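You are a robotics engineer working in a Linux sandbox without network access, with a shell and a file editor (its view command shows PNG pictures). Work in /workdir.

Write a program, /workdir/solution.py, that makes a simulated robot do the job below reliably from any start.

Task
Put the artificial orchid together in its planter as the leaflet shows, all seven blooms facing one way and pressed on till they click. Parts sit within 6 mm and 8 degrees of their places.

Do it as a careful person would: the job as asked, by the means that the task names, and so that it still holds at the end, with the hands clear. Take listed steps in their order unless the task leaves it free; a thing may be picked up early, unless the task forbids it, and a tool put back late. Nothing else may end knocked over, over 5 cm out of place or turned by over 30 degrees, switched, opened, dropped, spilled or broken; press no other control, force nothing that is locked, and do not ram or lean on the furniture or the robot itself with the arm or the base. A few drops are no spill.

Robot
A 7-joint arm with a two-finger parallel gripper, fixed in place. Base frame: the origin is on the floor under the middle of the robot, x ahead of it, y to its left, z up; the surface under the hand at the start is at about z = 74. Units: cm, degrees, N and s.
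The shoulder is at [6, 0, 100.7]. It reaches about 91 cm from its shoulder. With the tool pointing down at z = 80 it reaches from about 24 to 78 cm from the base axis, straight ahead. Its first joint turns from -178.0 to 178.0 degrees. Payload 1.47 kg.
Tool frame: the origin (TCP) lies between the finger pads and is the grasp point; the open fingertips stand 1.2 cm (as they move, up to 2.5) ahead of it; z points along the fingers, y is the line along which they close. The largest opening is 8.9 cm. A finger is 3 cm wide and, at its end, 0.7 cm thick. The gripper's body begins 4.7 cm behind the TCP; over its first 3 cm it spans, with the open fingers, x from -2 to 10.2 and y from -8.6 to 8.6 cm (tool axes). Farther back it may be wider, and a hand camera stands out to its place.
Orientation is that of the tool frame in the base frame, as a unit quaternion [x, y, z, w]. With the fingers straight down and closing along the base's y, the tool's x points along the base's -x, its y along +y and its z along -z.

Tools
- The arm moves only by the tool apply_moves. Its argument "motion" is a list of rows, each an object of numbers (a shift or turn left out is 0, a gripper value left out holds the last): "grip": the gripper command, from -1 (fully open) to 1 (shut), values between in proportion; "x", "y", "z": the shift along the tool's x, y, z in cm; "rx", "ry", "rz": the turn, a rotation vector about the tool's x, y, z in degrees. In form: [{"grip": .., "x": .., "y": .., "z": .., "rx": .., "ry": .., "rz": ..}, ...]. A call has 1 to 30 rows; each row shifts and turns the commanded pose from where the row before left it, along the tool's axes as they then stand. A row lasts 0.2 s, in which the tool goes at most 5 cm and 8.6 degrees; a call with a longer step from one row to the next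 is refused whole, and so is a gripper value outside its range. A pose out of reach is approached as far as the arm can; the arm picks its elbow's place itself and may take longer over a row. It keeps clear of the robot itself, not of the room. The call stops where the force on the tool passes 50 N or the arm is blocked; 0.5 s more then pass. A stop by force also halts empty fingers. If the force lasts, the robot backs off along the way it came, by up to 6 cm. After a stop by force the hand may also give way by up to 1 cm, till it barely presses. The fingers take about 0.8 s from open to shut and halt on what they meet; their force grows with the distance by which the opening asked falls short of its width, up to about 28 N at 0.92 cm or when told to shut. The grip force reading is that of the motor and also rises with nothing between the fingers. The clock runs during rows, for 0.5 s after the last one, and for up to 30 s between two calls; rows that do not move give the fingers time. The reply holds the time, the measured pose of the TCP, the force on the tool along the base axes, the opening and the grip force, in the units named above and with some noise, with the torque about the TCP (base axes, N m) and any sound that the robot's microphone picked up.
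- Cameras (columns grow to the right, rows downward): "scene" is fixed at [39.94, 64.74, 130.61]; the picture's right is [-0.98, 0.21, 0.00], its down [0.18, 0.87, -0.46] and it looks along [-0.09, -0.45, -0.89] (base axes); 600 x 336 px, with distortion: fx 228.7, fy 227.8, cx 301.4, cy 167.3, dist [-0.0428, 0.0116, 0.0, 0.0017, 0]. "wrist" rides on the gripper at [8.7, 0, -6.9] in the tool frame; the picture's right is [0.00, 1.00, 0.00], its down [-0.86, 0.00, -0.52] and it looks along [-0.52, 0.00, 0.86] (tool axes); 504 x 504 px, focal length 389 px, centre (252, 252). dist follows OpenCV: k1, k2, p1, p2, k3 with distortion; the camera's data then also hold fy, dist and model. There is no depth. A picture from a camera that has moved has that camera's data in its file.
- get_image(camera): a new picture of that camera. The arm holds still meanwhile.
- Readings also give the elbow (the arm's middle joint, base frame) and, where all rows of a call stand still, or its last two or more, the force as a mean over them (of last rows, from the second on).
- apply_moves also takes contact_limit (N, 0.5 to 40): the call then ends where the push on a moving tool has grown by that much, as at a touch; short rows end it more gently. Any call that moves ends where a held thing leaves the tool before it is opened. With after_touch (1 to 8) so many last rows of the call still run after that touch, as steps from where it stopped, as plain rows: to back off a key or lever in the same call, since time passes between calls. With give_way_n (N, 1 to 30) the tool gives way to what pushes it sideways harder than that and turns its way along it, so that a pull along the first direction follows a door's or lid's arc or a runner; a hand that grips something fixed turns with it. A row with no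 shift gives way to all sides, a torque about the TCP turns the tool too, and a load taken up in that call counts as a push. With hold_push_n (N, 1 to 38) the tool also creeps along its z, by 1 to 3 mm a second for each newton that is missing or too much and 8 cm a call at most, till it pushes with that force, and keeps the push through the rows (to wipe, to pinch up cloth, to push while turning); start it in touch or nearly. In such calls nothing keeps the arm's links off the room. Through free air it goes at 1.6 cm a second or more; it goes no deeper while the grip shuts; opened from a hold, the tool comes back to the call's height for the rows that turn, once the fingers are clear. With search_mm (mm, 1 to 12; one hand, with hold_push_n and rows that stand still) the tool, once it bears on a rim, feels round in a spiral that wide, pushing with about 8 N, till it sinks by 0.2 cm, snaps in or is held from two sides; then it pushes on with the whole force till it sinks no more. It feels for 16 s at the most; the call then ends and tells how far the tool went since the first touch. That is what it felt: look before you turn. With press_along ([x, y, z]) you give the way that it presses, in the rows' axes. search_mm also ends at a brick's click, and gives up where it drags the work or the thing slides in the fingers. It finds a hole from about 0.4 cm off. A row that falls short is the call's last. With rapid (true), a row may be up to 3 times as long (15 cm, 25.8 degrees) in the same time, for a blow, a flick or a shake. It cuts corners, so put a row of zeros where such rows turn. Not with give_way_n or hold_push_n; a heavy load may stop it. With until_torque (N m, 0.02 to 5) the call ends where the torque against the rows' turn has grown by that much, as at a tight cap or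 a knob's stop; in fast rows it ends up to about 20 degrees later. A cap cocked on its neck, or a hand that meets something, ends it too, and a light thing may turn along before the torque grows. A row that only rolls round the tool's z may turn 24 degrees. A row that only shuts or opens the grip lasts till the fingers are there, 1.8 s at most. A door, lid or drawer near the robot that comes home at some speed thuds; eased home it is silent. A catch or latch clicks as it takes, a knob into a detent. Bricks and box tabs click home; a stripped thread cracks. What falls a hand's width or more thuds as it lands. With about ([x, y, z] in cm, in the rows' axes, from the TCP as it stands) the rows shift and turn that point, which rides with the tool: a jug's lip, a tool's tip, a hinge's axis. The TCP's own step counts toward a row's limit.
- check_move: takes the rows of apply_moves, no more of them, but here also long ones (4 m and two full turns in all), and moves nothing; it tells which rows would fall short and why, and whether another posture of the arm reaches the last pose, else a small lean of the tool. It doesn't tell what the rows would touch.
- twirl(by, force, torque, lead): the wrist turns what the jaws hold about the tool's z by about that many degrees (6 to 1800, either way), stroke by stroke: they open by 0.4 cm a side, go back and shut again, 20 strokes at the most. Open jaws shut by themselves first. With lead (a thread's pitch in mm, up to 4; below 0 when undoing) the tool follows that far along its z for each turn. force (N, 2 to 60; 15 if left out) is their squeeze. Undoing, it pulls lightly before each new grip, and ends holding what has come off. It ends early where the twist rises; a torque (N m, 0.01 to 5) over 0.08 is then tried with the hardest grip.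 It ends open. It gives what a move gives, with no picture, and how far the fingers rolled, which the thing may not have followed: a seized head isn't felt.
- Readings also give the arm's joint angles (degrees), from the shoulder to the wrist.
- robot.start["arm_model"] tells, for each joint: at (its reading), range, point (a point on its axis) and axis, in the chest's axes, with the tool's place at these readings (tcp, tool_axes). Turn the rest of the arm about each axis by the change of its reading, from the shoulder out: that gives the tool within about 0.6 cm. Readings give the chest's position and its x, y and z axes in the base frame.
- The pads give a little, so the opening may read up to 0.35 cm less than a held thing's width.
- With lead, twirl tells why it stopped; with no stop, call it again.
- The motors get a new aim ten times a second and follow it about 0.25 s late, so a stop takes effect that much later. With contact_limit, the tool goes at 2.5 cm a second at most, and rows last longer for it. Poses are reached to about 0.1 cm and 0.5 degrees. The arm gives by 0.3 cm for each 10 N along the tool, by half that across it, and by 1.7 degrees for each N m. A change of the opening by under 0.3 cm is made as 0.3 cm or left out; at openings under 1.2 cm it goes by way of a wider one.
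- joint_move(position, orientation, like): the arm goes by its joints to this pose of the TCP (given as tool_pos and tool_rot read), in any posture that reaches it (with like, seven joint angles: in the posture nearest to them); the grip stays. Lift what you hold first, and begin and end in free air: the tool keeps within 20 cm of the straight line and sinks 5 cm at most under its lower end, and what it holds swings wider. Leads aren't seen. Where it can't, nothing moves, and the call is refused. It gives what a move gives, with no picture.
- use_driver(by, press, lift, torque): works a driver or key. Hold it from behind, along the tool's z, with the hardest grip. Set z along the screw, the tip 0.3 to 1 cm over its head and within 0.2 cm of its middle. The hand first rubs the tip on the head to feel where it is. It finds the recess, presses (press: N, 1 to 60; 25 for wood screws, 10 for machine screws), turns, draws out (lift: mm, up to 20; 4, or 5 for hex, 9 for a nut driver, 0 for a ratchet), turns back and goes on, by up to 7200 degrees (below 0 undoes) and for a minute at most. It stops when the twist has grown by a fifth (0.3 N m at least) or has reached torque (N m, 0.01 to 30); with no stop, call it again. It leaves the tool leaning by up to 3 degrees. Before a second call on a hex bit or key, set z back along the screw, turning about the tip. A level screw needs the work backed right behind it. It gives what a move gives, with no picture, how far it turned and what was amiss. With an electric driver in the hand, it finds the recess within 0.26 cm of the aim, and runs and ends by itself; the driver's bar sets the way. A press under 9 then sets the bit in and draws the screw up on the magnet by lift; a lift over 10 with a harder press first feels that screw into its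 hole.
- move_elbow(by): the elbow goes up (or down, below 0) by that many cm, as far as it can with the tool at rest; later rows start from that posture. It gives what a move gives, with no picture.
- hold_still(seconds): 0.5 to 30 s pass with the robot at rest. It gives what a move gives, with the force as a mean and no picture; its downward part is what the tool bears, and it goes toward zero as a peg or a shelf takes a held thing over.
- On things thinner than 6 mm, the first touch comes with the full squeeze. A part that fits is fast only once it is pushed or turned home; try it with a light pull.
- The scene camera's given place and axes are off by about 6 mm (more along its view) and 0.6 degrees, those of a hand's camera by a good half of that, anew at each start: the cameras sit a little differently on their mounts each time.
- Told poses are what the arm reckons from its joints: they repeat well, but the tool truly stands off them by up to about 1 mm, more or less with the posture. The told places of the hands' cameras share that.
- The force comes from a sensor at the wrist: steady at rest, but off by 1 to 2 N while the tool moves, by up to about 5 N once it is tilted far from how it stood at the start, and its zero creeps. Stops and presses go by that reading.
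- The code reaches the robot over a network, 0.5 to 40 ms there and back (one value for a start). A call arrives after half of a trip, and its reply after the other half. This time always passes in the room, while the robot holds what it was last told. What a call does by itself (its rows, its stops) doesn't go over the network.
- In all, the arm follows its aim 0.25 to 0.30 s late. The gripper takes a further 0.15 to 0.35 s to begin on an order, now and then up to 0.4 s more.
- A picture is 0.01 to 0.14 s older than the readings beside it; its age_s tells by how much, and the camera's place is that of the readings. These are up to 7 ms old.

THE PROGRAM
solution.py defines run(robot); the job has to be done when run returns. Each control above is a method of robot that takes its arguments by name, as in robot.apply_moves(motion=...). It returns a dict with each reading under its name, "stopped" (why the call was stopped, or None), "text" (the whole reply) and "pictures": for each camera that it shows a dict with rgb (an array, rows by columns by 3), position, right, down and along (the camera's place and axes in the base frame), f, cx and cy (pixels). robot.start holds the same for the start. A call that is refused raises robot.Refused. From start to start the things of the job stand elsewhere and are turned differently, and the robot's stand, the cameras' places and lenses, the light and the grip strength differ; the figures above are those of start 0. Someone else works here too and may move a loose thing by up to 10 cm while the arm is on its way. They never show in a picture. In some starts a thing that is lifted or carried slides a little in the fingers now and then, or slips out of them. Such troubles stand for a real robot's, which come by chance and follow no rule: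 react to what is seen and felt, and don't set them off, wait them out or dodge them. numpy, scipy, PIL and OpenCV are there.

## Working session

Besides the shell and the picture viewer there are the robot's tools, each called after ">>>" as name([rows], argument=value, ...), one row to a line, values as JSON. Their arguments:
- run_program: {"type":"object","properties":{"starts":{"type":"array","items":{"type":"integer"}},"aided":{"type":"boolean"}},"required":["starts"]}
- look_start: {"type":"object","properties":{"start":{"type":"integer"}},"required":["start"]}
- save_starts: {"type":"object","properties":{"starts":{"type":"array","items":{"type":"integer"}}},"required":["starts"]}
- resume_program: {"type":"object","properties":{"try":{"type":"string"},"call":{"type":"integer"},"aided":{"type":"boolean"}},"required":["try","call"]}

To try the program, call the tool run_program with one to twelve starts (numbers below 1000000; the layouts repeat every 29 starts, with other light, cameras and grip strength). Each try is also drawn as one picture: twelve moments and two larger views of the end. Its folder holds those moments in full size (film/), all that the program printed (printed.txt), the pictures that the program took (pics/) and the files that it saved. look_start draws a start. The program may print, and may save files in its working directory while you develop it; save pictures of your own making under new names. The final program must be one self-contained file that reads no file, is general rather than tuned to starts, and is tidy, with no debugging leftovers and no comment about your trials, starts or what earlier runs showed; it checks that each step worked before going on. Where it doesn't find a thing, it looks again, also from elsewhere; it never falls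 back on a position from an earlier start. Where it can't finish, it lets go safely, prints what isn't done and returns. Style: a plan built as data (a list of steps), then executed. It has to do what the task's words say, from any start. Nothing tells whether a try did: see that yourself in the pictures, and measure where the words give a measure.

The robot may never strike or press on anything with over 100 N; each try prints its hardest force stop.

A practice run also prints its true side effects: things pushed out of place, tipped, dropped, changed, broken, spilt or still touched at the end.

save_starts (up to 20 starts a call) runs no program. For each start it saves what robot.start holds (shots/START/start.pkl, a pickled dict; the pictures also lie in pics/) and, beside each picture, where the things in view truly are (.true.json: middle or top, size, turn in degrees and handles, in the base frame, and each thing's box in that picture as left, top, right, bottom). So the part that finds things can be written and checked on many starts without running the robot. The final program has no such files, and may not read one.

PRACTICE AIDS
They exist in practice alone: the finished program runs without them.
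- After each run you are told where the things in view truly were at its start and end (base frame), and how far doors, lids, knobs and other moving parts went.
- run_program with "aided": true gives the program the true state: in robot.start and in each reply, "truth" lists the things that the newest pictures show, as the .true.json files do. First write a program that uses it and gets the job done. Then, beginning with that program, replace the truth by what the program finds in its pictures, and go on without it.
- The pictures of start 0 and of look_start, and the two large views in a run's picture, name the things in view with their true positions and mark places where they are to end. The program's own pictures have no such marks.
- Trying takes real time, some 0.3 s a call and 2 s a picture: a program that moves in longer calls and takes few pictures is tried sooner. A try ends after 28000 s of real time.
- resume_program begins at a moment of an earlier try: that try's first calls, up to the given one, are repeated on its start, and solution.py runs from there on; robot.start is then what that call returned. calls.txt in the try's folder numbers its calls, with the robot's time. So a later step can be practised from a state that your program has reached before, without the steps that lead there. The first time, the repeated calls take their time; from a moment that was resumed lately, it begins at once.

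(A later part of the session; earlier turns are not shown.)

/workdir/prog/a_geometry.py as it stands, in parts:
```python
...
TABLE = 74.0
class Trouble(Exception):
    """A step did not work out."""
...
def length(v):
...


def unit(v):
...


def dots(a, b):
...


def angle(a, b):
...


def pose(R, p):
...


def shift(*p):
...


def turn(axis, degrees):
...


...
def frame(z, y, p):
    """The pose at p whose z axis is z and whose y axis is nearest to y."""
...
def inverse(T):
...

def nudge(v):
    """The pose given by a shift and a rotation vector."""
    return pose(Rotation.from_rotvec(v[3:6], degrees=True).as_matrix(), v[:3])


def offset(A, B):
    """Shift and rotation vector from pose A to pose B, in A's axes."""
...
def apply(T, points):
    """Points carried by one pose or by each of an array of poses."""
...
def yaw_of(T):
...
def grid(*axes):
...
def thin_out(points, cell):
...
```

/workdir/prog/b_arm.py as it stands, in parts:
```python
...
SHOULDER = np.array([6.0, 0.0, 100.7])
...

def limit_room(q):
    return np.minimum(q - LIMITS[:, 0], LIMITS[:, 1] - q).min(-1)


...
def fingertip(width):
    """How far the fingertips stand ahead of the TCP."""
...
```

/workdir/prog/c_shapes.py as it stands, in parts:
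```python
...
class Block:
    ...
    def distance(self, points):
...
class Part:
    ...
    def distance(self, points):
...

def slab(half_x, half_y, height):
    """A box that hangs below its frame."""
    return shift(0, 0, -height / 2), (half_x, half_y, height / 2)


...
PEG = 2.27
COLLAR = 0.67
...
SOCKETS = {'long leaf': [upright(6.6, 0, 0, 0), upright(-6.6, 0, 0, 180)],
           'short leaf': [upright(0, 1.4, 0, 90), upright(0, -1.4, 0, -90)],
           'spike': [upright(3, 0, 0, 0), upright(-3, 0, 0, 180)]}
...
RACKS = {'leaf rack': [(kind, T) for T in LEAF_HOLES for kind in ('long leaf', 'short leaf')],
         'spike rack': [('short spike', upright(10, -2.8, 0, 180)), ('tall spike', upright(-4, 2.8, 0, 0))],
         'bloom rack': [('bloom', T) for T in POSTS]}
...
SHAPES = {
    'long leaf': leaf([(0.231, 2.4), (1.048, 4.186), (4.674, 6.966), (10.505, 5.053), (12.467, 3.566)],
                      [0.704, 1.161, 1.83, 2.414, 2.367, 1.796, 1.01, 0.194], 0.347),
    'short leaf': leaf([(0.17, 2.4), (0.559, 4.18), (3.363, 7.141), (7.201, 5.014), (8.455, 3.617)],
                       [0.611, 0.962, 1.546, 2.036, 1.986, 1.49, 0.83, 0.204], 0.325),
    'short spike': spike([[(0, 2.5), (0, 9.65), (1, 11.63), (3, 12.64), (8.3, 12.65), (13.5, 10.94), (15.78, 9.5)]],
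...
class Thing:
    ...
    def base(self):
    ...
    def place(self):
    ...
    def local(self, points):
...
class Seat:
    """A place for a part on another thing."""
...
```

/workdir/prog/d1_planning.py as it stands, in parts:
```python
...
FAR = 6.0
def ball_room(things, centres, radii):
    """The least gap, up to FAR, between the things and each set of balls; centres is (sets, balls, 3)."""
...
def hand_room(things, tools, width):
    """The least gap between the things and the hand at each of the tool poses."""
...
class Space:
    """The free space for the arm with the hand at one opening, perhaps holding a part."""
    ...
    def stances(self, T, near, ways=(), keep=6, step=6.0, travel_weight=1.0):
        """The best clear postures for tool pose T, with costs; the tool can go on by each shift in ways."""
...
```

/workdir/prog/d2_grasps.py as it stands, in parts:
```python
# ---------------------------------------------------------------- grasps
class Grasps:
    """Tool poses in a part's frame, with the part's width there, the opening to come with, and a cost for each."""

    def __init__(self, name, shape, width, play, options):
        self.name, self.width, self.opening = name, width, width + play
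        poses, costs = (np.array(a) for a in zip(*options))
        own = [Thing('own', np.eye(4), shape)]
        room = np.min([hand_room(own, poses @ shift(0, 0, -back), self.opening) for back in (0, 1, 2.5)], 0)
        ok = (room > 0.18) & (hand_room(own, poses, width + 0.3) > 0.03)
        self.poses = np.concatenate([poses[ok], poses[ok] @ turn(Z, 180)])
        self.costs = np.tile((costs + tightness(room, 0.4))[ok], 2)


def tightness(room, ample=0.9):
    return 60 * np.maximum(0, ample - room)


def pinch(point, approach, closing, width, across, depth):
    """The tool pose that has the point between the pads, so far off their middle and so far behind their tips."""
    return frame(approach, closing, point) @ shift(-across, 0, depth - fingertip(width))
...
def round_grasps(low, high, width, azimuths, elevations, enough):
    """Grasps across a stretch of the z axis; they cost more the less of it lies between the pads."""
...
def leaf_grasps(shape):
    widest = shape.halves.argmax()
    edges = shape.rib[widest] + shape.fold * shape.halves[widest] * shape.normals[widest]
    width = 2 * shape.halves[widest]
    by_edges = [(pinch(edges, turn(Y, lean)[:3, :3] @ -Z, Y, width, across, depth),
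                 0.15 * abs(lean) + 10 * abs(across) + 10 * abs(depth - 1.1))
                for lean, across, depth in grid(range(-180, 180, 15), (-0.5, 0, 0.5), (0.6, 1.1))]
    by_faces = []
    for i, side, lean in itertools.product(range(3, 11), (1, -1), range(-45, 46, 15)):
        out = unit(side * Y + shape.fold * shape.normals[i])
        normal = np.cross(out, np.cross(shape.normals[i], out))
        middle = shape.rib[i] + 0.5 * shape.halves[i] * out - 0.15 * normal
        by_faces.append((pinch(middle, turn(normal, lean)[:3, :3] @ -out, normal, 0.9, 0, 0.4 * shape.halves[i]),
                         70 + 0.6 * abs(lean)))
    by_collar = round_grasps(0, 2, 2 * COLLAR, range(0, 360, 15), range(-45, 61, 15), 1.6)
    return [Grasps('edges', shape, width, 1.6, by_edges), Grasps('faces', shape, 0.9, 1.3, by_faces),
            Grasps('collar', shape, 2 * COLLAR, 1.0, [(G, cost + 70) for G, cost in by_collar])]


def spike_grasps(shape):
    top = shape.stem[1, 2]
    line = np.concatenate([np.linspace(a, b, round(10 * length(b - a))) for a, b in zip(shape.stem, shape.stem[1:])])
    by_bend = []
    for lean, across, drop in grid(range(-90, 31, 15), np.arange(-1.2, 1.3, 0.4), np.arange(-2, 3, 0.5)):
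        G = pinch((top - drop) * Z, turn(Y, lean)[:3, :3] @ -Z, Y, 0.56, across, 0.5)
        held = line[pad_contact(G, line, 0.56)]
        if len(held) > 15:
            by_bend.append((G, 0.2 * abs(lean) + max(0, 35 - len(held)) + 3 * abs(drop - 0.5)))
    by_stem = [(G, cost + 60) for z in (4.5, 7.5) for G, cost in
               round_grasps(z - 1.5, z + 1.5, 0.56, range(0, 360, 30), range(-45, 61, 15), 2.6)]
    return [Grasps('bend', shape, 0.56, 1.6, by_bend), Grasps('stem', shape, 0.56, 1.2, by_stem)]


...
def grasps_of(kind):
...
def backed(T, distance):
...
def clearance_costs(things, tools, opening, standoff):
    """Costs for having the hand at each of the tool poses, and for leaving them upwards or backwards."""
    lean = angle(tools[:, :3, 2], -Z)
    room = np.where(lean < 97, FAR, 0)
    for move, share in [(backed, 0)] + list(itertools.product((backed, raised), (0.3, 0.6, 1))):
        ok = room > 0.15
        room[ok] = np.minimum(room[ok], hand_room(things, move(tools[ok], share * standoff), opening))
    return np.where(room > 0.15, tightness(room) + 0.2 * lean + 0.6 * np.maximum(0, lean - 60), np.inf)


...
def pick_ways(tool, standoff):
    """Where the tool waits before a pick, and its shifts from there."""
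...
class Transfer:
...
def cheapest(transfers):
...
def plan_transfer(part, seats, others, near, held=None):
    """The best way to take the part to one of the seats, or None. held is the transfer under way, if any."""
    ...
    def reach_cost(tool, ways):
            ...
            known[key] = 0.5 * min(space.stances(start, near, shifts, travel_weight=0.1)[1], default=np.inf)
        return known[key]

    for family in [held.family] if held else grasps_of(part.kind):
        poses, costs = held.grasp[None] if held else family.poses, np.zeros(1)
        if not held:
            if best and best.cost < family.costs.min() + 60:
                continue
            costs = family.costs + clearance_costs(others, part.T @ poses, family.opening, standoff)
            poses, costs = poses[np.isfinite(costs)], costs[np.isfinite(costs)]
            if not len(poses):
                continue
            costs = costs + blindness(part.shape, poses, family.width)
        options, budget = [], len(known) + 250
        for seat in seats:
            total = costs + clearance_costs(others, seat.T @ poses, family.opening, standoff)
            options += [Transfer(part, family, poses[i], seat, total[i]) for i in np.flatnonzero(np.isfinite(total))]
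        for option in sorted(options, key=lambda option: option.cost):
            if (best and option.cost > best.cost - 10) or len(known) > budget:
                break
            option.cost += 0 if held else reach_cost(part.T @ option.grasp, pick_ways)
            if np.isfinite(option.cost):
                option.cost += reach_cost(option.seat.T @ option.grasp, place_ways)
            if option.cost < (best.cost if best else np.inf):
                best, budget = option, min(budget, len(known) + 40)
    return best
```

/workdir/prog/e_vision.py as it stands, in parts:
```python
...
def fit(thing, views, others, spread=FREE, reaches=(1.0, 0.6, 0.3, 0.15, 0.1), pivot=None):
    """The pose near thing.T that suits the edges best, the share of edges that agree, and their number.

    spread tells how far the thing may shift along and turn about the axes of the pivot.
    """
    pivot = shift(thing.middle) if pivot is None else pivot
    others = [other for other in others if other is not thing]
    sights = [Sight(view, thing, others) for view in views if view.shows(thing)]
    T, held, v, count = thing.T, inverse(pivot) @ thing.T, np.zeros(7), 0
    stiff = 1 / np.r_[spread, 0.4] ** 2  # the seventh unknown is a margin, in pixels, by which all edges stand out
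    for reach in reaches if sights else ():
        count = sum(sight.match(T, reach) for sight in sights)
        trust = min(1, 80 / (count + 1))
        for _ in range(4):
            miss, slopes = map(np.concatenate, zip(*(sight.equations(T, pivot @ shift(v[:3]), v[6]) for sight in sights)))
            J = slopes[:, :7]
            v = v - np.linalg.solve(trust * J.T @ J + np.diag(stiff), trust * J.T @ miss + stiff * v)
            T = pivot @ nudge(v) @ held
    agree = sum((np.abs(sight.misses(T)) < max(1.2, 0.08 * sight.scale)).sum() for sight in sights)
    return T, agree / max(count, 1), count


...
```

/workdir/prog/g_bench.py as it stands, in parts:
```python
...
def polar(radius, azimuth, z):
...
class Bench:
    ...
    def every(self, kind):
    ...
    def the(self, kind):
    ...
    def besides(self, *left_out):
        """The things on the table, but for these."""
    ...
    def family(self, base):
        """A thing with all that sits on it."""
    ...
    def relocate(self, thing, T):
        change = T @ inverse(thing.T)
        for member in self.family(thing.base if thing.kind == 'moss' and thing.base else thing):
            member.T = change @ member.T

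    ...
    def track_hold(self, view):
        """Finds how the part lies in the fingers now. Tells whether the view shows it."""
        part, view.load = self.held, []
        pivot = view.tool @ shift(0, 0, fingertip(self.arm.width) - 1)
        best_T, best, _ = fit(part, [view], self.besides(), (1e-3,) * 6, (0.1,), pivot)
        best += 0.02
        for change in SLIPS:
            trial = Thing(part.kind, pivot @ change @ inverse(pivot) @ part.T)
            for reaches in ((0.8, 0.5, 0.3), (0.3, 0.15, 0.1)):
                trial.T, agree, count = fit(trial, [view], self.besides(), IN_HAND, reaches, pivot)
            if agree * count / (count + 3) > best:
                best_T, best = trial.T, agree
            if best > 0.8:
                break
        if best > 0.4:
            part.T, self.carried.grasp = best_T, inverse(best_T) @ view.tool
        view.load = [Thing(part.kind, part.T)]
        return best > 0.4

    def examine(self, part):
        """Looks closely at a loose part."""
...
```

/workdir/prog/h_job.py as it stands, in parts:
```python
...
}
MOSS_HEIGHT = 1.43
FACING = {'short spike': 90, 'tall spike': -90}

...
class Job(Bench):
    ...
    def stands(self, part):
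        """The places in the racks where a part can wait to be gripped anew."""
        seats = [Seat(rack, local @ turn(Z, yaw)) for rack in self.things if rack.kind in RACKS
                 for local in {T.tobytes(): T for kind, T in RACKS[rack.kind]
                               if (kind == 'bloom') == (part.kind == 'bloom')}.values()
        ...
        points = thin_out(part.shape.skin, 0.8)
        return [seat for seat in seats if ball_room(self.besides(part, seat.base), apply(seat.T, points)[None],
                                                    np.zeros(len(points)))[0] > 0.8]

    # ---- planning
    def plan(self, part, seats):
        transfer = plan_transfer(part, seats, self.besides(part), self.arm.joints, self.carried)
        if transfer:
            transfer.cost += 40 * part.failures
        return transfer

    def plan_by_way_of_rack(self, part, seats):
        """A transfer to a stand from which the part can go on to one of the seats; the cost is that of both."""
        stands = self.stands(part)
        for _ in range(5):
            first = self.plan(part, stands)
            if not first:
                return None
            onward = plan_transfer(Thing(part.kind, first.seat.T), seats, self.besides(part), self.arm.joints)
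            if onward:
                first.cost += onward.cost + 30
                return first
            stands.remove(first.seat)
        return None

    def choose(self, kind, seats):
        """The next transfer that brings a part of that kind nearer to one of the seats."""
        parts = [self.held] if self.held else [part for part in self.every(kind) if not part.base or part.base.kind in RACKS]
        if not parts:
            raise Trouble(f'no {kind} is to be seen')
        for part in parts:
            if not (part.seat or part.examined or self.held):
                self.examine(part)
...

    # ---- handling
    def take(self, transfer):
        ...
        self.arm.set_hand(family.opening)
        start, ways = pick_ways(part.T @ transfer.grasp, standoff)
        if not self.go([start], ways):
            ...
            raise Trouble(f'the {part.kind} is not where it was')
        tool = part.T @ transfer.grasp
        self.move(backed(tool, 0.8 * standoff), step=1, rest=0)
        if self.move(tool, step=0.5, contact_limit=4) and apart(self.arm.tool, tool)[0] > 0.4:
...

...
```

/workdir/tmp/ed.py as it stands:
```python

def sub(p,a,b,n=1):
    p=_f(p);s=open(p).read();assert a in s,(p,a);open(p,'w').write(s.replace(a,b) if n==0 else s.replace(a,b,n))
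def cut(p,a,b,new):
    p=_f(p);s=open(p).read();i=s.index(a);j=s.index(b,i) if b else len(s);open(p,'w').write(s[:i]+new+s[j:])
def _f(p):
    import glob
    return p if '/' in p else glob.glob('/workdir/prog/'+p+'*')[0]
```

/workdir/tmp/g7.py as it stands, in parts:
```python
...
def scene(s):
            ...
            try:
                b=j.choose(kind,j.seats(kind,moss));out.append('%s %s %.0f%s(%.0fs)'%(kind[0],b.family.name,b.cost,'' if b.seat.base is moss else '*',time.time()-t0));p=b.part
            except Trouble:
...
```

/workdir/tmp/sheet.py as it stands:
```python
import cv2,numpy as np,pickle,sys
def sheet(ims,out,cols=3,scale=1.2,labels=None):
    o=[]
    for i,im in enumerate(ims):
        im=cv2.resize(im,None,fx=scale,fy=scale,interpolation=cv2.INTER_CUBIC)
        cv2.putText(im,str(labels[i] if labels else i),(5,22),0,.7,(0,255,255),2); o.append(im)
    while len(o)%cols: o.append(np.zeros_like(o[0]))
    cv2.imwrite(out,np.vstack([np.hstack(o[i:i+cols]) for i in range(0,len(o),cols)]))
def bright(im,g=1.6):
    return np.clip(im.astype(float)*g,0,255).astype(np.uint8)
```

View /workdir/tmp/a.png

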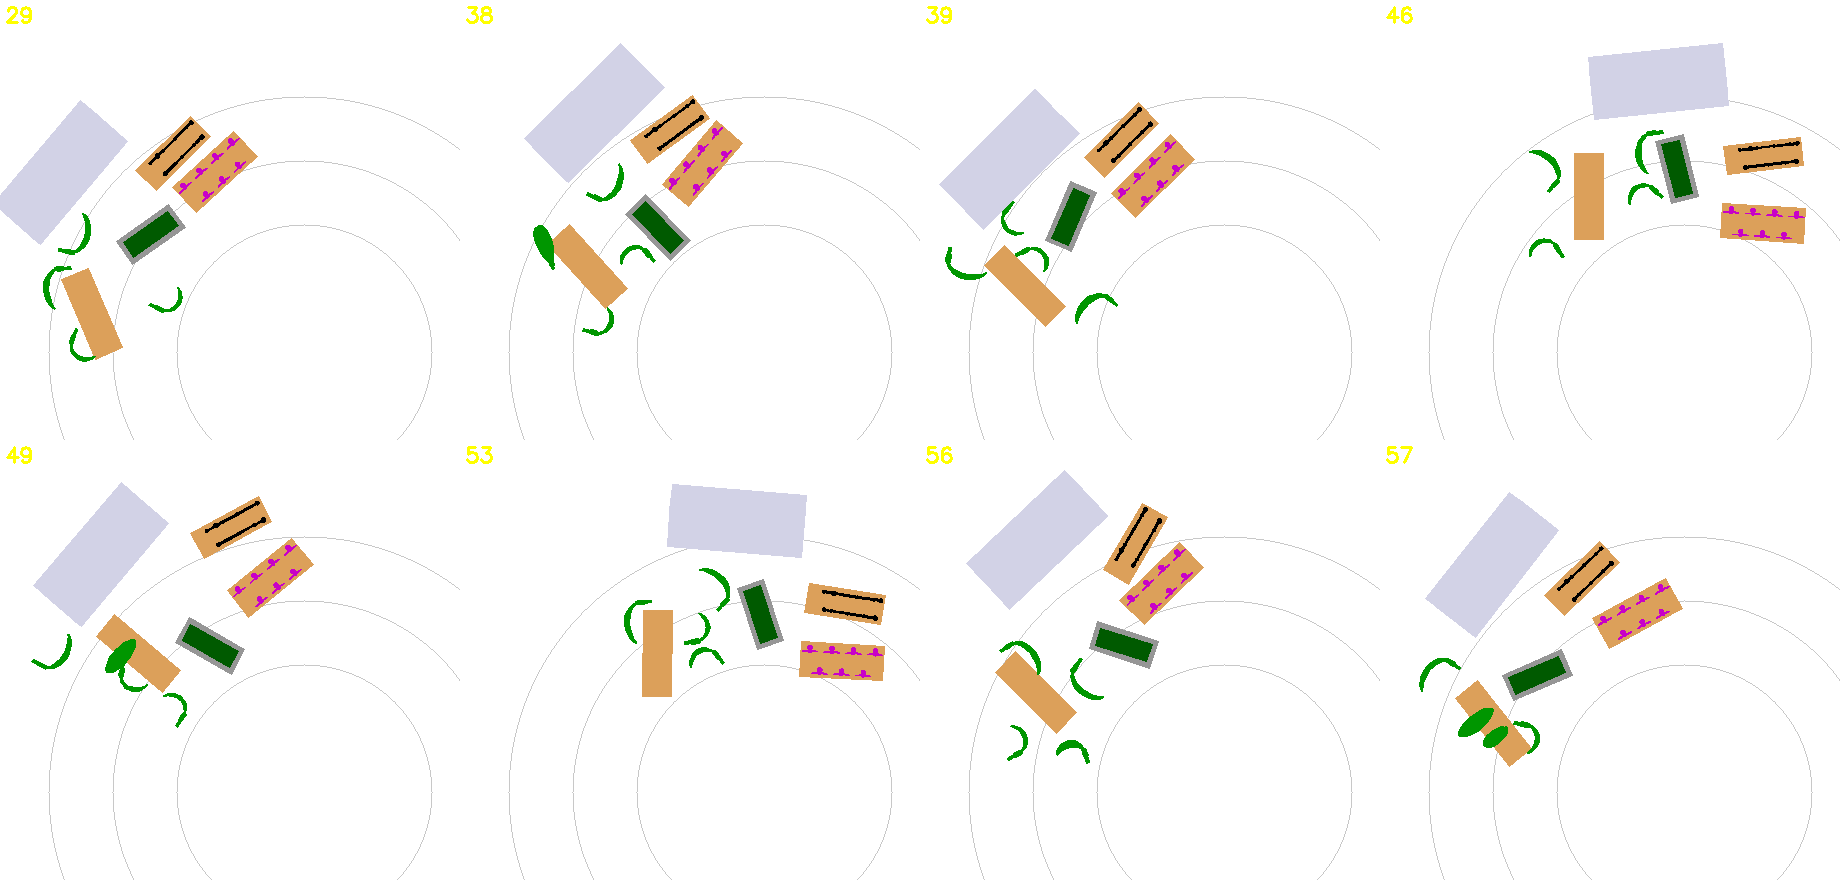

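```bash
cd /workdir && cat > tmp/g9.py <<'E'
import sys;__name__='x'
exec(open('/workdir/tmp/g7.py').read())
def D(b): return None if not b else '%s %.0f lean %.0f/%.0f seat %s yaw %.0f'%(b.family.name,b.cost,angle((b.part.T@b.grasp)[:3,2],-Z),angle((b.seat.T@b.grasp)[:3,2],-Z),b.seat.local[:2,3],yaw_of(b.seat.local))
for s,xy in ((53,(47,23)),(46,(32,39)),(38,(30,36)),(49,(22,39))):
    j=scene(s);moss=j.the('moss')
    p=min(j.every('short leaf'),key=lambda t:length(t.place[:2]-xy))
    for kind in ('long leaf','short leaf'):
        for t,T in zip([t for t in j.every(kind) if t is not p],SOCKETS[kind]): t.seat=Seat(moss,T);t.T=t.seat.T
    seats=j.seats('short leaf',moss);print(s,'direct',D(j.plan(p,seats)))
    st=j.stands(p);print(len(st))
    for _ in range(3):
        f=j.plan(p,st);print('  first',D(f))
        if not f: break
        print('  onward',D(plan_transfer(Thing(p.kind,f.seat.T),seats,j.besides(p),j.arm.joints)));st.remove(f.seat)
E
python tmp/g9.py
```

```text
53 direct None
0
  first None
46 direct None
0
  first None
38 direct None
0
  first None
49 direct None
0
  first None
```

```bash
cd /workdir && cat > tmp/e1.py <<'E'
exec(open('/workdir/tmp/ed.py').read())
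sub('a_','''def nudge(v):''','''def rigid(T):
    """The pose, cleared of rounding errors."""
    return pose(Rotation.from_matrix(T[:3, :3]).as_matrix(), T[:3, 3])


def nudge(v):''')
sub('b_','''def limit_room(q):''','''def stretch(tools):
    """The least distance from shoulder to wrist for each of the tool poses."""
    way = tools[:, :3, 3] - 24.7 * tools[:, :3, 2] - SHOULDER
    return np.hypot(dots(way, tools[:, :3, 2]), length(np.cross(way, tools[:, :3, 2])) - 7.6)


def limit_room(q):''')
sub('d2','''    room = np.where(lean < 97, FAR, 0)''','''    room = np.where((lean < 97) & (stretch(tools) < 64.6), FAR, 0)''')
sub('h_','''ball_room(self.besides(part, seat.base), apply''','''ball_room(self.besides(part, seat.base, self.the('room')), apply''')
sub('g_','member.T = change @ member.T','member.T = rigid(change @ member.T)')
sub('g_','inverse(best_T) @ view.tool','rigid(inverse(best_T) @ view.tool)')
sub('e_','return T, agree / max(count, 1), count','return rigid(T), agree / max(count, 1), count')
E
python tmp/e1.py; (python tmp/g7.py $(seq 29 43) > tmp/o1.txt &  python tmp/g7.py $(seq 44 57) > tmp/o2.txt; wait); cat tmp/o1.txt tmp/o2.txt
```

```text
29 l faces 230(6s) | l NONE [26. 75. 75.] r80/82 up [-0.   1.   0.3] | s faces 149(4s) | s faces 270*(3s)
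30 l edges 91(2s) | l edges 117(1s) | s edges 25(0s) | s faces 193(1s)
31 l edges 155(3s) | l faces 234*(3s) | s faces 150(2s) | s faces 221*(3s)
32 l edges 64(2s) | l faces 235*(3s) | s faces 162(2s) | s faces 324*(4s)
33 l edges 162(3s) | l faces 322*(3s) | s faces 216(1s) | s faces 287*(4s)
34 l edges 14(0s) | l NONE [74. 18. 79.] r76/82 up [ 0.2  0.1 -1. ] | s edges 11(1s) | s NONE [47. 11. 77.] r48/45 up [ 0.6  0.  -0.8]
35 l edges 14(0s) | l faces 225*(3s) | s faces 184(3s) | s faces 176*(2s)
36 l edges 17(0s) | l faces 361*(2s) | s faces 153(1s) | s NONE [41. 71. 78.] r82/84 up [ 0.4 -0.  -0.9]
37 l faces 143(2s) | l faces 271*(2s) | s faces 154(1s) | s faces 242*(3s)
38 l edges 140(3s) | l faces 288(1s) | s faces 152(1s) | s faces 230*(3s)
39 l faces 122(1s) | l faces 337*(2s) | s faces 222(1s) | s NONE [31. 63. 75.] r70/66 up [-0.  -1.   0.2]
40 l edges 40(1s) | l faces 365*(3s) | s faces 149(1s) | s faces 239*(4s)
41 l faces 145(3s) | l faces 168(1s) | s edges 13(0s) | s faces 288(1s)
42 l edges 12(0s) | l faces 244*(3s) | s faces 157(2s) | s NONE [ 41. -13.  78.] r43/39 up [ 0.4 -0.  -0.9]
43 l edges 69(1s) | l faces 497*(2s) | s faces 160(1s) | s faces 363*(3s)
44 l edges 16(2s) | l faces 155(1s) | s faces 149(3s) | s NONE [49. 37. 78.] r61/63 up [ 0.4 -0.  -0.9]
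45 l faces 153(2s) | l faces 251*(3s) | s faces 151(2s) | s faces 259(1s)
46 l faces 139(2s) | l faces 183(1s) | s faces 146(2s) | s faces 187*(3s)
47 l faces 151(2s) | l faces 295*(2s) | s faces 149(2s) | s faces 255(1s)
48 l edges 11(0s) | l NONE [44. 61. 75.] r75/78 up [-0.   1.   0.3] | s edges 15(0s) | s faces 201(1s)
49 l edges 64(1s) | l NONE [40. 83. 75.] r92/88 up [-0.   1.   0.3] | s faces 180(3s) | s faces 188*(3s)
50 l faces 147(2s) | l faces 269*(3s) | s faces 174(2s) | s faces 235*(4s)
51 l faces 156(3s) | l faces 201(1s) | s faces 156(2s) | s faces 241*(3s)
52 l faces 166(2s) | l faces 298(0s) | s faces 152(2s) | s faces 163(1s)
53 l faces 163(3s) | l faces 192(1s) | s faces 162(2s) | s faces 183*(3s)
54 l edges 13(0s) | l faces 219*(4s) | s faces 152(2s) | s faces 237(1s)
55 l edges 53(2s) | l faces 166(2s) | s faces 151(2s) | s faces 240*(4s)
56 l faces 122(2s) | l faces 201(1s) | s faces 157(2s) | s faces 209*(3s)
57 l edges 62(1s) | l NONE [40. 72. 75.] r82/87 up [-0.   1.   0.3] | s edges 21(1s) | s faces 183(1s)
```

```bash
cd /workdir && cat > tmp/v1.py <<'E'
exec(open('/workdir/tmp/lib.py').read())
S=[34,36,39,42,49,57];ims=[]
for s in S:
    f=glob.glob(f'/workdir/shots/{s}/pics/*scene.png')+glob.glob(f'/workdir/runs/*_start{s}/pics/000_scene.png');ims.append(cv2.imread(f[0]))
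cv2.imwrite('tmp/a.png',np.vstack([np.hstack(ims[:3]),np.hstack(ims[3:])]))
E
python tmp/v1.py
```

```text
(no output)
```

View /workdir/tmp/a.png

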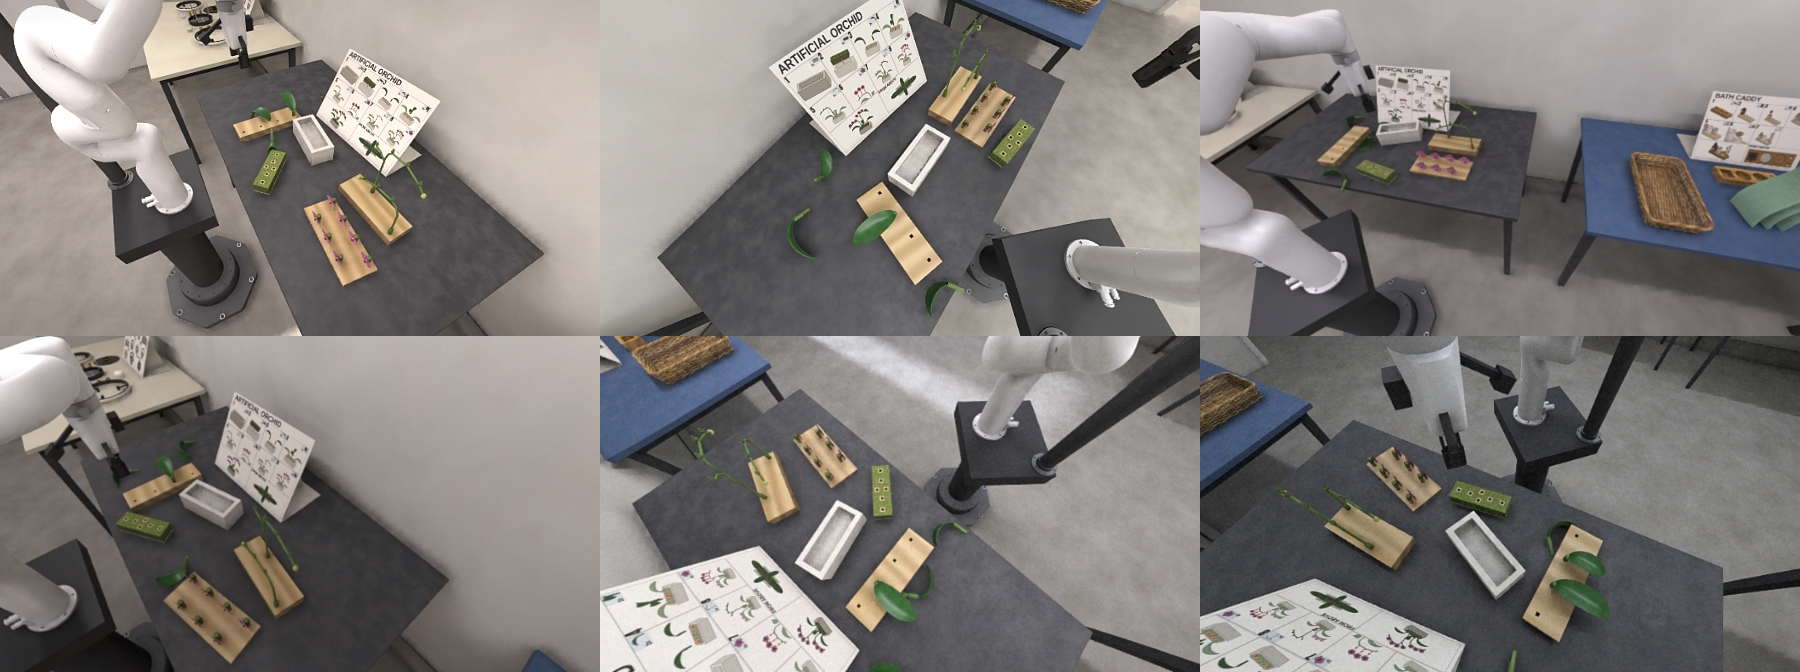

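```bash
cd /workdir && cat > tmp/e2.py <<'E'
exec(open('/workdir/tmp/ed.py').read())
cut('d2','    by_faces = []','def spike_grasps','''    by_faces = []
    for i, side, lean in itertools.product(range(3, 13), (1, -1), range(-75, 76, 15)):
        out = unit(side * Y + shape.fold * shape.normals[i])
        normal = np.cross(out, np.cross(shape.normals[i], out))
        middle = shape.rib[i] + 0.5 * shape.halves[i] * out - 0.15 * normal
        by_faces.append((pinch(middle, turn(normal, lean)[:3, :3] @ -out, normal, 0.9, 0, 0.4 * shape.halves[i]),
                         70 + 0.6 * abs(lean) + 2 * max(0, abs(lean) - 45) + 30 * max(0, i - 10)))
    by_collar = round_grasps(0, 2, 2 * COLLAR, range(0, 360, 15), range(-60, 76, 15), 1.6)
    by_peg = round_grasps(-PEG, -0.2, 0.8, range(0, 360, 90), range(-90, 31, 15), 1.6)
    return [Grasps('edges', shape, width, 1.6, by_edges), Grasps('faces', shape, 0.9, 1.3, by_faces),
            Grasps('collar', shape, 2 * COLLAR, 1.0, [(G, cost + 70) for G, cost in by_collar]),
            Grasps('peg', shape, 0.8, 1.2, [(G, cost + 90) for G, cost in by_peg])]


''')
cut('h_','    # ---- planning','    # ---- handling','''    def rests(self, part):
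        """Roomy places on the table where a part can be laid on its side."""
        spots = np.array([polar(radius, azimuth, 0) for radius, azimuth in grid(range(44, 69, 3), range(-60, 100, 3))])
        points, room, seats = thin_out(part.shape.skin, 1.5), self.the('room'), []
        for side, yaw in grid((1, -1), range(0, 360, 45)):
            T = turn(Z, yaw) @ inverse(frame(resting_up(part.shape, side * Y), Z, part.shape.middle))
            T[2, 3] += TABLE + REST_HEIGHT - apply(T, part.shape.hull)[:, 2].min()
            lying = spots[:, None] + apply(T, points)
            on_table = np.flatnonzero((self.ground.find_simplex(lying[..., :2]) >= 0).all(1))
            gaps = ball_room(self.besides(part, room), lying[on_table], np.zeros(len(points)))
            if gaps.max(initial=0) > 1.5:
                best = on_table[np.argmax(np.where(gaps > 1.5, gaps - 0.1 * np.abs(length(spots[on_table]) - 53), -9))]
                seats.append(Seat(room, shift(spots[best]) @ T))
        return seats

    # ---- planning
    def plan(self, part, others, stages):
        """The first transfer on a part's way over one seat of each stage, with the cost of the whole way."""
        seats = list(stages[0])
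        for _ in range(4):
            first = plan_transfer(part, seats, others, self.arm.joints, self.carried if part is self.held else None)
            if not first or len(stages) == 1:
                return first
            onward = self.plan(Thing(part.kind, first.seat.T), others, stages[1:])
            if onward:
                first.cost += onward.cost + 30
                return first
            seats.remove(first.seat)
        return None

    def choose(self, kind, seats):
        """The next transfer that brings a part of that kind nearer to one of the seats."""
        parts = [self.held] if self.held else [part for part in self.every(kind) if not part.base or part.base.kind in RACKS]
        if not parts:
            raise Trouble(f'no {kind} is to be seen')
        for part in parts:
            if not (part.seat or part.examined or self.held):
                self.examine(part)
        best = None
        for stops, good_enough in (((), 80), ((self.stands,), 300), ((self.rests,), 450), ((self.rests, self.stands), 600)):
            for part in sorted(parts, key=lambda part: (part.failures, length(part.place - SHOULDER))):
                if not best or best.cost > good_enough:
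                    transfer = self.plan(part, self.besides(part), [stop(part) for stop in stops] + [seats])
                    if transfer:
                        transfer.cost += 40 * part.failures
                    best = cheapest([best, transfer])
        if not best:
            raise Trouble(f'the hand has no way to put a {kind} in its place')
        return best

''')
sub('h_','MOSS_HEIGHT = 1.43','MOSS_HEIGHT = 1.43\nREST_HEIGHT = 0.6')
sub('c_','''def slab(''','''def resting_up(shape, about):
    """The direction in a part's frame, near the given one, that points up when it lies on the table."""
    faces = ConvexHull(shape.hull - shape.middle).equations
    faces = faces[angle(-faces[:, :3], about) < 35]
    return -faces[faces[:, 3].argmax(), :3]


def slab(''')
sub('tmp/g7.py',"'' if b.seat.base is moss else '*'","'' if b.seat.base is moss else '*' if b.seat.base.kind!='room' else ' REST lean %.0f/%.0f'%(angle((b.part.T@b.grasp)[:3,2],-Z),angle((b.seat.T@b.grasp)[:3,2],-Z))")
E
python tmp/e2.py; cat > tmp/c2.py <<'E'
exec(open('/workdir/tmp/lib.py').read())
for k in ('long leaf','short leaf','short spike','tall spike','bloom'):
    t=time.time();print(k,resting_up(SHAPES[k],Y).round(2),[(f.name,len(f.poses)) for f in grasps_of(k)],round(time.time()-t,1))
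E
python tmp/c2.py; (python tmp/g7.py 29 34 36 39 42 > tmp/o1.txt &  python tmp/g7.py 43 44 48 49 57 > tmp/o2.txt; wait); cat tmp/o1.txt tmp/o2.txt
```

```text
long leaf [-0.04  0.96  0.27] [('edges', 200), ('faces', 276), ('collar', 2360), ('peg', 486)] 3.7
short leaf [0.   0.98 0.2 ] [('edges', 240), ('faces', 232), ('collar', 2796), ('peg', 520)] 2.7
short spike [ 0.01  1.   -0.03] [('bend', 638), ('stem', 2308)] 2.4
tall spike [ 0.01  1.   -0.01] [('bend', 594), ('stem', 1848)] 3.0
29 l faces 230(9s) | l collar 483 REST lean 32/33(16s) | s faces 149(6s) | s faces 270*(4s)
34 l edges 14(0s) | l NONE [74. 18. 79.] r76/82 up [ 0.2  0.1 -1. ] | s edges 11(3s) | s NONE [47. 11. 77.] r48/45 up [ 0.6  0.  -0.8]
36 l edges 17(0s) | l faces 361*(3s) | s faces 153(2s) | s collar 579 REST lean 50/57(14s)
39 l faces 122(3s) | l faces 337*(3s) | s faces 222(2s) | s collar 445 REST lean 3/3(16s)
42 l edges 12(0s) | l faces 244*(3s) | s faces 157(3s) | s collar 451 REST lean 44/58(10s)
43 l edges 69(3s) | l faces 497*(18s) | s faces 160(5s) | s faces 363*(5s)
44 l edges 16(1s) | l faces 155(2s) | s faces 149(3s) | s faces 398(6s)
48 l edges 11(1s) | l faces 497*(14s) | s edges 15(0s) | s faces 201(1s)
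49 l edges 64(2s) | l NONE [40. 83. 75.] r92/88 up [-0.   1.   0.3] | s faces 180(4s) | s faces 188*(5s)
57 l edges 62(2s) | l NONE [40. 72. 75.] r82/87 up [-0.   1.   0.3] | s edges 21(2s) | s faces 183(1s)Traceback (most recent call last):
  File "/workdir/tmp/c2.py", line 3, in <module>
    t=time.time();print(k,resting_up(SHAPES[k],Y).round(2),[(f.name,len(f.poses)) for f in grasps_of(k)],round(time.time()-t,1))
                          ~~~~~~~~~~^^^^^^^^^^^^^
  File "/workdir/prog/c_shapes.py", line 76, in resting_up
    return -faces[faces[:, 3].argmax(), :3]
                  ~~~~~~~~~~~~~~~~~~^^
ValueError: attempt to get argmax of an empty sequence
```

```bash
cd /workdir && cat > tmp/g9.py <<'E'
import sys;__name__='x'
exec(open('/workdir/tmp/g7.py').read())
for s,kind,xy in ((34,'long leaf',(74,18)),(34,'short leaf',(47,11)),(49,'long leaf',(40,83)),(57,'long leaf',(40,72))):
    j=scene(s);moss=j.the('moss')
    p=min(j.every(kind),key=lambda t:length(t.place[:2]-xy));O=j.besides(p);R=j.rests(p)
    print(s,kind,'rests',len(R),'gaps',[(t.kind,t.distance(apply(p.T,p.shape.skin)).min().round(1)) for t in O if t.distance(apply(p.T,p.shape.skin)).min()<4],'z',apply(p.T,p.shape.skin)[:,2].max().round(1))
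    for f in grasps_of(kind):
        T=p.T@f.poses;lean=angle(T[:,:3,2],-Z);a=lean<97;b=a&(stretch(T)<64.6);c=np.isfinite(clearance_costs(O,T,f.opening,4.5));sp=Space(O,4)
        ok=[i for i in np.flatnonzero(c)[::max(1,c.sum()//60)] if len(sp.stances(pick_ways(T[i],4.5)[0],j.arm.joints,pick_ways(T[i],4.5)[1])[0])]
        rest=sum(np.isfinite(clearance_costs(O,r.T@f.poses[ok],f.opening,4.5)).sum() for r in R) if ok else 0
        print('  ',f.name,a.sum(),'reach',b.sum(),'clear',c.sum(),'stance',len(ok),'rest',rest,'free alone',(hand_room(O,T,f.opening)>.15).sum(),'min stretch',stretch(T[hand_room(O,T,f.opening)>.15]).min(initial=99).round(1))
E
python tmp/g9.py; python tmp/g8.py 34 48 36 43
```

```text
34 long leaf rests 16 gaps [('room', np.float64(0.1)), ('leaflet', np.float64(-2.0))] z 81.6
   edges 70 reach 0 clear 0 stance 0 rest 0 free alone 0 min stretch 99.0
   faces 58 reach 6 clear 0 stance 0 rest 0 free alone 0 min stretch 99.0
   collar 1740 reach 894 clear 4 stance 4 rest 0 free alone 14 min stretch 57.3
   peg 426 reach 348 clear 46 stance 46 rest 0 free alone 52 min stretch 56.2
34 [('moss', 59), ('bloom rack', 60), ('spike rack', 71), ('leaf rack', 52)]
48 [('moss', 55), ('bloom rack', 64), ('spike rack', 80), ('leaf rack', 52)]
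36 [('moss', 59), ('bloom rack', 59), ('spike rack', 70), ('leaf rack', 56)]
43 [('moss', 64), ('bloom rack', 59), ('leaf rack', 64), ('spike rack', 74)]Traceback (most recent call last):
  File "/workdir/tmp/g9.py", line 4, in <module>
    j=scene(s);moss=j.the('moss')
  File "<string>", line 4, in scene
  File "/workdir/prog/g_bench.py", line 21, in __init__
    self.arm, self.camera = Arm(robot), Camera()
                            ~~~^^^^^^^
  File "/workdir/prog/f_control.py", line 6, in __init__
    self.robot, self.reading, self.grip = robot, robot.start, -1.0
                                                 ^^^^^^^^^^^
AttributeError: 'list' object has no attribute 'start'. Did you mean: 'sort'?
```

View /workdir/tmp/a.png

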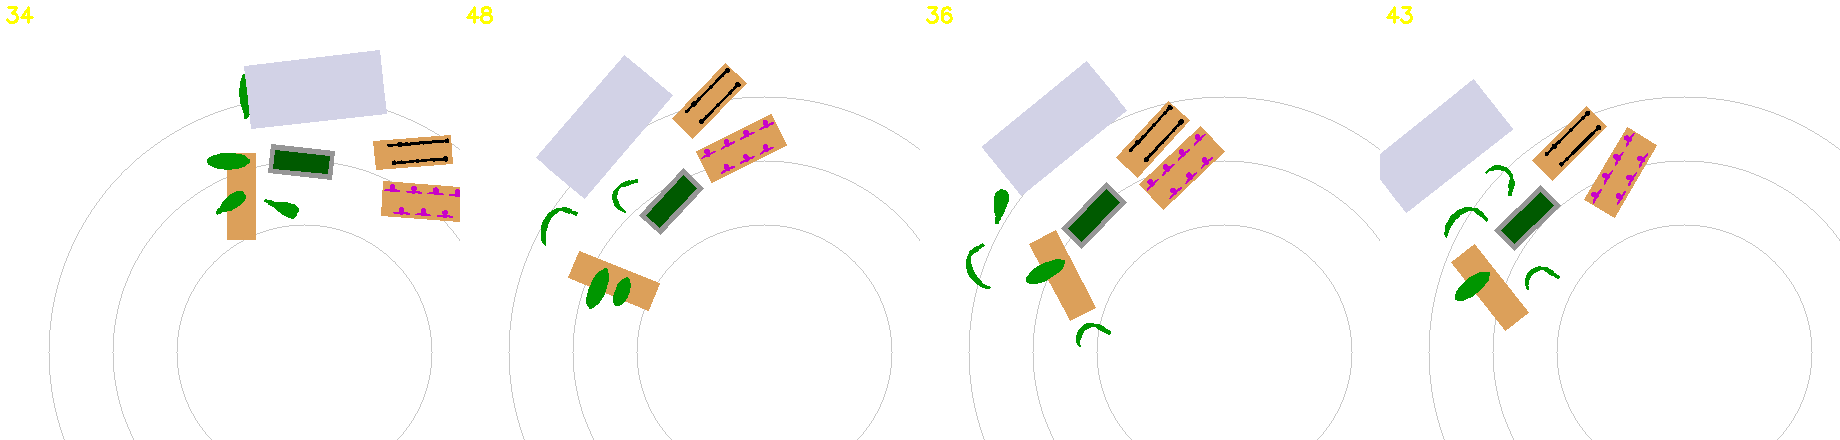

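```bash
cd /workdir && sed -i 's/;R=j.rests(p)/;RR=j.rests(p)/; s/len(R)/len(RR)/; s/for r in R)/for r in RR)/' tmp/g9.py && python tmp/g9.py | tail -n +6 | sed 's/np.float64//g'
```

```text
34 short leaf rests 16 gaps [('room', (-0.1)), ('leaf rack', (3.2))] z 79.5
   edges 108 reach 108 clear 24 stance 24 rest 0 free alone 24 min stretch 26.8
   faces 64 reach 64 clear 3 stance 0 rest 0 free alone 3 min stretch 16.1
   collar 1902 reach 1744 clear 516 stance 65 rest 0 free alone 516 min stretch 20.4
   peg 444 reach 424 clear 255 stance 64 rest 0 free alone 255 min stretch 27.4
49 long leaf rests 15 gaps [('room', (-0.2))] z 78.7
   edges 154 reach 76 clear 0 stance 0 rest 0 free alone 0 min stretch 99.0
   faces 136 reach 0 clear 0 stance 0 rest 0 free alone 107 min stretch 70.4
   collar 1210 reach 0 clear 0 stance 0 rest 0 free alone 24 min stretch 69.6
   peg 148 reach 0 clear 0 stance 0 rest 0 free alone 0 min stretch 99.0
57 long leaf rests 16 gaps [('room', (0.1))] z 79.0
   edges 154 reach 0 clear 0 stance 0 rest 0 free alone 0 min stretch 99.0
   faces 136 reach 0 clear 0 stance 0 rest 0 free alone 116 min stretch 68.0
   collar 1210 reach 612 clear 5 stance 5 rest 23 free alone 65 min stretch 57.9
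   peg 148 reach 94 clear 0 stance 0 rest 0 free alone 4 min stretch 69.8
```

```bash
cd /workdir && cat > tmp/g10.py <<'E'
import sys;__name__='x'
exec(open('/workdir/tmp/g7.py').read())
np.set_printoptions(linewidth=200,suppress=True)
for s,kind,xy in ((49,'long leaf',(40,83)),(57,'long leaf',(40,72))):
    j=scene(s);p=min(j.every(kind),key=lambda t:length(t.place[:2]-xy));sh=p.shape
    out=unit((p.middle-SHOULDER)*(1,1,0));side=np.cross(Z,out)
    W=apply(p.T,sh.rib)-SHOULDER
    print(s,'out',(W@out).round(1));print(' side',(W@side).round(1));print(' z',(W[:,2]+100.7).round(1))
    U=np.array([p.T[:3,:3]@unit(Y+sh.fold*n) for n in sh.normals]);print(' up-half lean out',np.degrees(np.arcsin(U@out)).round())
    print(' peg',((apply(p.T,-PEG*Z)-SHOULDER)@np.c_[out,side,Z]).round(1))
E
python tmp/g10.py
```

```text
49 out [87.1 86.5 86.  85.4 84.9 84.5 84.1 83.9 83.8 83.8 83.9 84.1 84.3 84.7 85. ]
 side [ 4.6  4.4  3.9  3.3  2.6  1.7  0.7 -0.3 -1.5 -2.6 -3.8 -4.9 -5.9 -6.8 -7.5]
 z [75.4 75.6 75.7 75.8 75.9 76.  76.1 76.1 76.1 76.  76.  75.9 75.7 75.6 75.5]
 up-half lean out [ 8.  5.  2.  1. -1. -2. -3. -3. -4. -4. -3. -3. -3. -2. -1.]
 peg [ 91.6   4.6 -26.5]
57 out [81.7 82.3 82.9 83.5 84.1 84.7 85.2 85.6 85.8 86.  86.  86.  85.9 85.6 85.4]
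 side [-4.3 -4.1 -3.7 -3.2 -2.5 -1.7 -0.8  0.2  1.3  2.5  3.6  4.7  5.8  6.7  7.4]
 z [75.7 75.8 76.  76.1 76.2 76.3 76.3 76.3 76.3 76.3 76.2 76.1 76.  75.9 75.7]
 up-half lean out [-10.  -6.  -3.  -1.   1.   2.   3.   4.   4.   5.   5.   5.   4.   4.   3.]
 peg [ 77.3  -3.6 -26.2]
```

```bash
cd /workdir && cat > tmp/e3.py <<'E'
exec(open('/workdir/tmp/ed.py').read())
cut('d2','class Grasps:','def tightness','''class Grasps:
    """Tool poses in a part's frame, with the part's width there, the opening to come with, and a cost for each.

    A hand that comes askew by so many degrees rocks the part into line as it shuts.
    """

    def __init__(self, name, shape, width, play, options, askew=0):
        self.name, self.width, self.opening = name, width, width + play
        pads = shift(0, 0, fingertip(width) - 0.9)
        self.skew = pads @ turn(X, askew) @ inverse(pads)
        poses, costs = (np.array(a) for a in zip(*options))
        poses, costs = np.concatenate([poses, poses @ turn(Z, 180)]), np.tile(costs, 2) + 3 * abs(askew)
        own = [Thing('own', np.eye(4), shape)]
        room = np.min([hand_room(own, backed(poses @ self.skew, back), self.opening) for back in (0, 1, 2.5)], 0)
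        ok = (room > 0.18) & (hand_room(own, poses, width + 0.3) > 0.03)
        self.poses, self.costs = poses[ok], (costs + tightness(room, 0.4))[ok]


''')
sub('d2','''            Grasps('peg', shape, 0.8, 1.2, [(G, cost + 90) for G, cost in by_peg])]''','''            Grasps('peg', shape, 0.8, 1.2, [(G, cost + 90) for G, cost in by_peg]),
            *(Grasps('faces', shape, 0.9, 2.4, by_faces, askew) for askew in (20, -20, 36, -36))]''')
sub('d2','clearance_costs(others, part.T @ poses,','clearance_costs(others, part.T @ poses @ family.skew,')
sub('d2','reach_cost(part.T @ option.grasp, pick_ways)','reach_cost(part.T @ option.grasp @ family.skew, pick_ways)')
sub('h_','pick_ways(part.T @ transfer.grasp, standoff)','pick_ways(part.T @ transfer.grasp @ family.skew, standoff)')
sub('h_','tool = part.T @ transfer.grasp\n','tool = part.T @ transfer.grasp @ family.skew\n')
cut('h_','    def rests(','        spots =','''    def rests(self, part, ups):
        """Roomy places on the table where a part can be laid with one of those directions of its own up."""
''')
sub('h_','''        for side, yaw in grid((1, -1), range(0, 360, 45)):
            T = turn(Z, yaw) @ inverse(frame(resting_up(part.shape, side * Y), Z, part.shape.middle))''','''        for up, yaw in itertools.product(ups, range(0, 360, 45)):
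            T = turn(Z, yaw) @ inverse(frame(up, np.roll(up, 1) + 0.1, part.shape.middle))''')
sub('h_','REST_HEIGHT = 0.6','REST_HEIGHT = 1.3')
cut('h_','    def plan(self','    def choose','''    def plan(self, part, seats):
        return plan_transfer(part, seats, self.besides(part), self.arm.joints, self.carried)

    def plan_over_rack(self, part, seats):
        """A transfer to a stand from which the part can go on to one of the seats; the cost is that of both."""
        stands = self.stands(part)
        for _ in range(5):
            first = self.plan(part, stands)
            if not first:
                return None
            onward = plan_transfer(Thing(part.kind, first.seat.T), seats, self.besides(part), self.arm.joints)
            if onward:
                first.cost += onward.cost + 30
                return first
            stands.remove(first.seat)
        return None

    def plan_over_table(self, part, _):
        """A transfer that lays a part where it is easier to take: on its side, or else as it lies now."""
        for ups in ([resting_up(part.shape, side) for side in (Y, -Y)], [part.T[2, :3]]):
            transfer = self.plan(part, self.rests(part, ups))
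            if transfer:
                transfer.cost += 250
                return transfer
        return None

''')
cut('h_','        for stops, good_enough','        if not best:\n            raise','''        for plan, good_enough in ((self.plan, 80), (self.plan_over_rack, 300), (self.plan_over_table, 450)):
            for part in sorted(parts, key=lambda part: (part.failures, length(part.place - SHOULDER))):
                transfer = plan(part, seats) if not best or best.cost > good_enough else None
                if transfer:
                    transfer.cost += 40 * part.failures
                    best = cheapest([best, transfer])
''')
sub('c_','''    faces = faces[angle(-faces[:, :3], about) < 35]
    return -faces[faces[:, 3].argmax(), :3]''','''    return -faces[np.argmax(faces[:, 3] - np.maximum(0, angle(-faces[:, :3], about) - 35)), :3]''')
sub('tmp/g7.py',"b.family.name,b.cost","b.family.name+'%.0f'%offset(np.eye(4),b.family.skew)[3],b.cost")
E
python tmp/e3.py; python tmp/c2.py; (python tmp/g7.py 29 34 36 39 42 > tmp/o1.txt &  python tmp/g7.py 43 44 48 49 57 > tmp/o2.txt; wait); cat tmp/o1.txt tmp/o2.txt
```

```text
long leaf [-0.04  0.96  0.27] [('edges', 204), ('faces', 276), ('collar', 2383), ('peg', 493), ('faces', 262), ('faces', 262), ('faces', 106), ('faces', 106)] 4.2
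short leaf [0.   0.98 0.2 ] [('edges', 240), ('faces', 232), ('collar', 2795), ('peg', 516), ('faces', 232), ('faces', 232), ('faces', 118), ('faces', 118)] 3.5
short spike [ 0.01  1.   -0.03] [('bend', 618), ('stem', 2330)] 2.5
tall spike [ 0.01  1.   -0.01] [('bend', 582), ('stem', 2117)] 3.1
bloom [-0.   0.8 -0.6] [('cap', 116)] 0.3
29 l faces0 230(17s) | l faces-36 384*(11s) | s faces0 149(8s) | s faces0 270*(12s)
34 l edges0 14(0s) | l collar0 668 REST lean 40/75(6s) | s edges0 11(5s) | s faces-36 446*(11s)
36 l edges0 17(0s) | l faces-20 343*(20s) | s faces0 153(2s) | s collar0 520 REST lean 38/63(9s)
39 l faces0 122(4s) | l faces0 337*(10s) | s faces0 222(3s) | s collar0 460 REST lean 3/3(8s)
42 l edges0 12(0s) | l faces0 244*(8s) | s faces0 157(4s) | s collar0 453 REST lean 44/58(14s)
43 l edges0 69(6s) | l faces20 373*(17s) | s faces0 160(8s) | s faces0 363*(15s)
44 l edges0 16(0s) | l faces0 155(2s) | s faces0 149(4s) | s faces0 398(9s)
48 l edges0 11(1s) | l faces-20 312*(11s) | s edges0 15(1s) | s faces0 201(2s)
49 l edges0 64(2s) | l faces-20 354(5s) | s faces0 180(5s) | s faces0 188*(6s)
57 l edges0 62(1s) | l faces-36 477*(14s) | s edges0 21(2s) | s faces0 183(1s)
```

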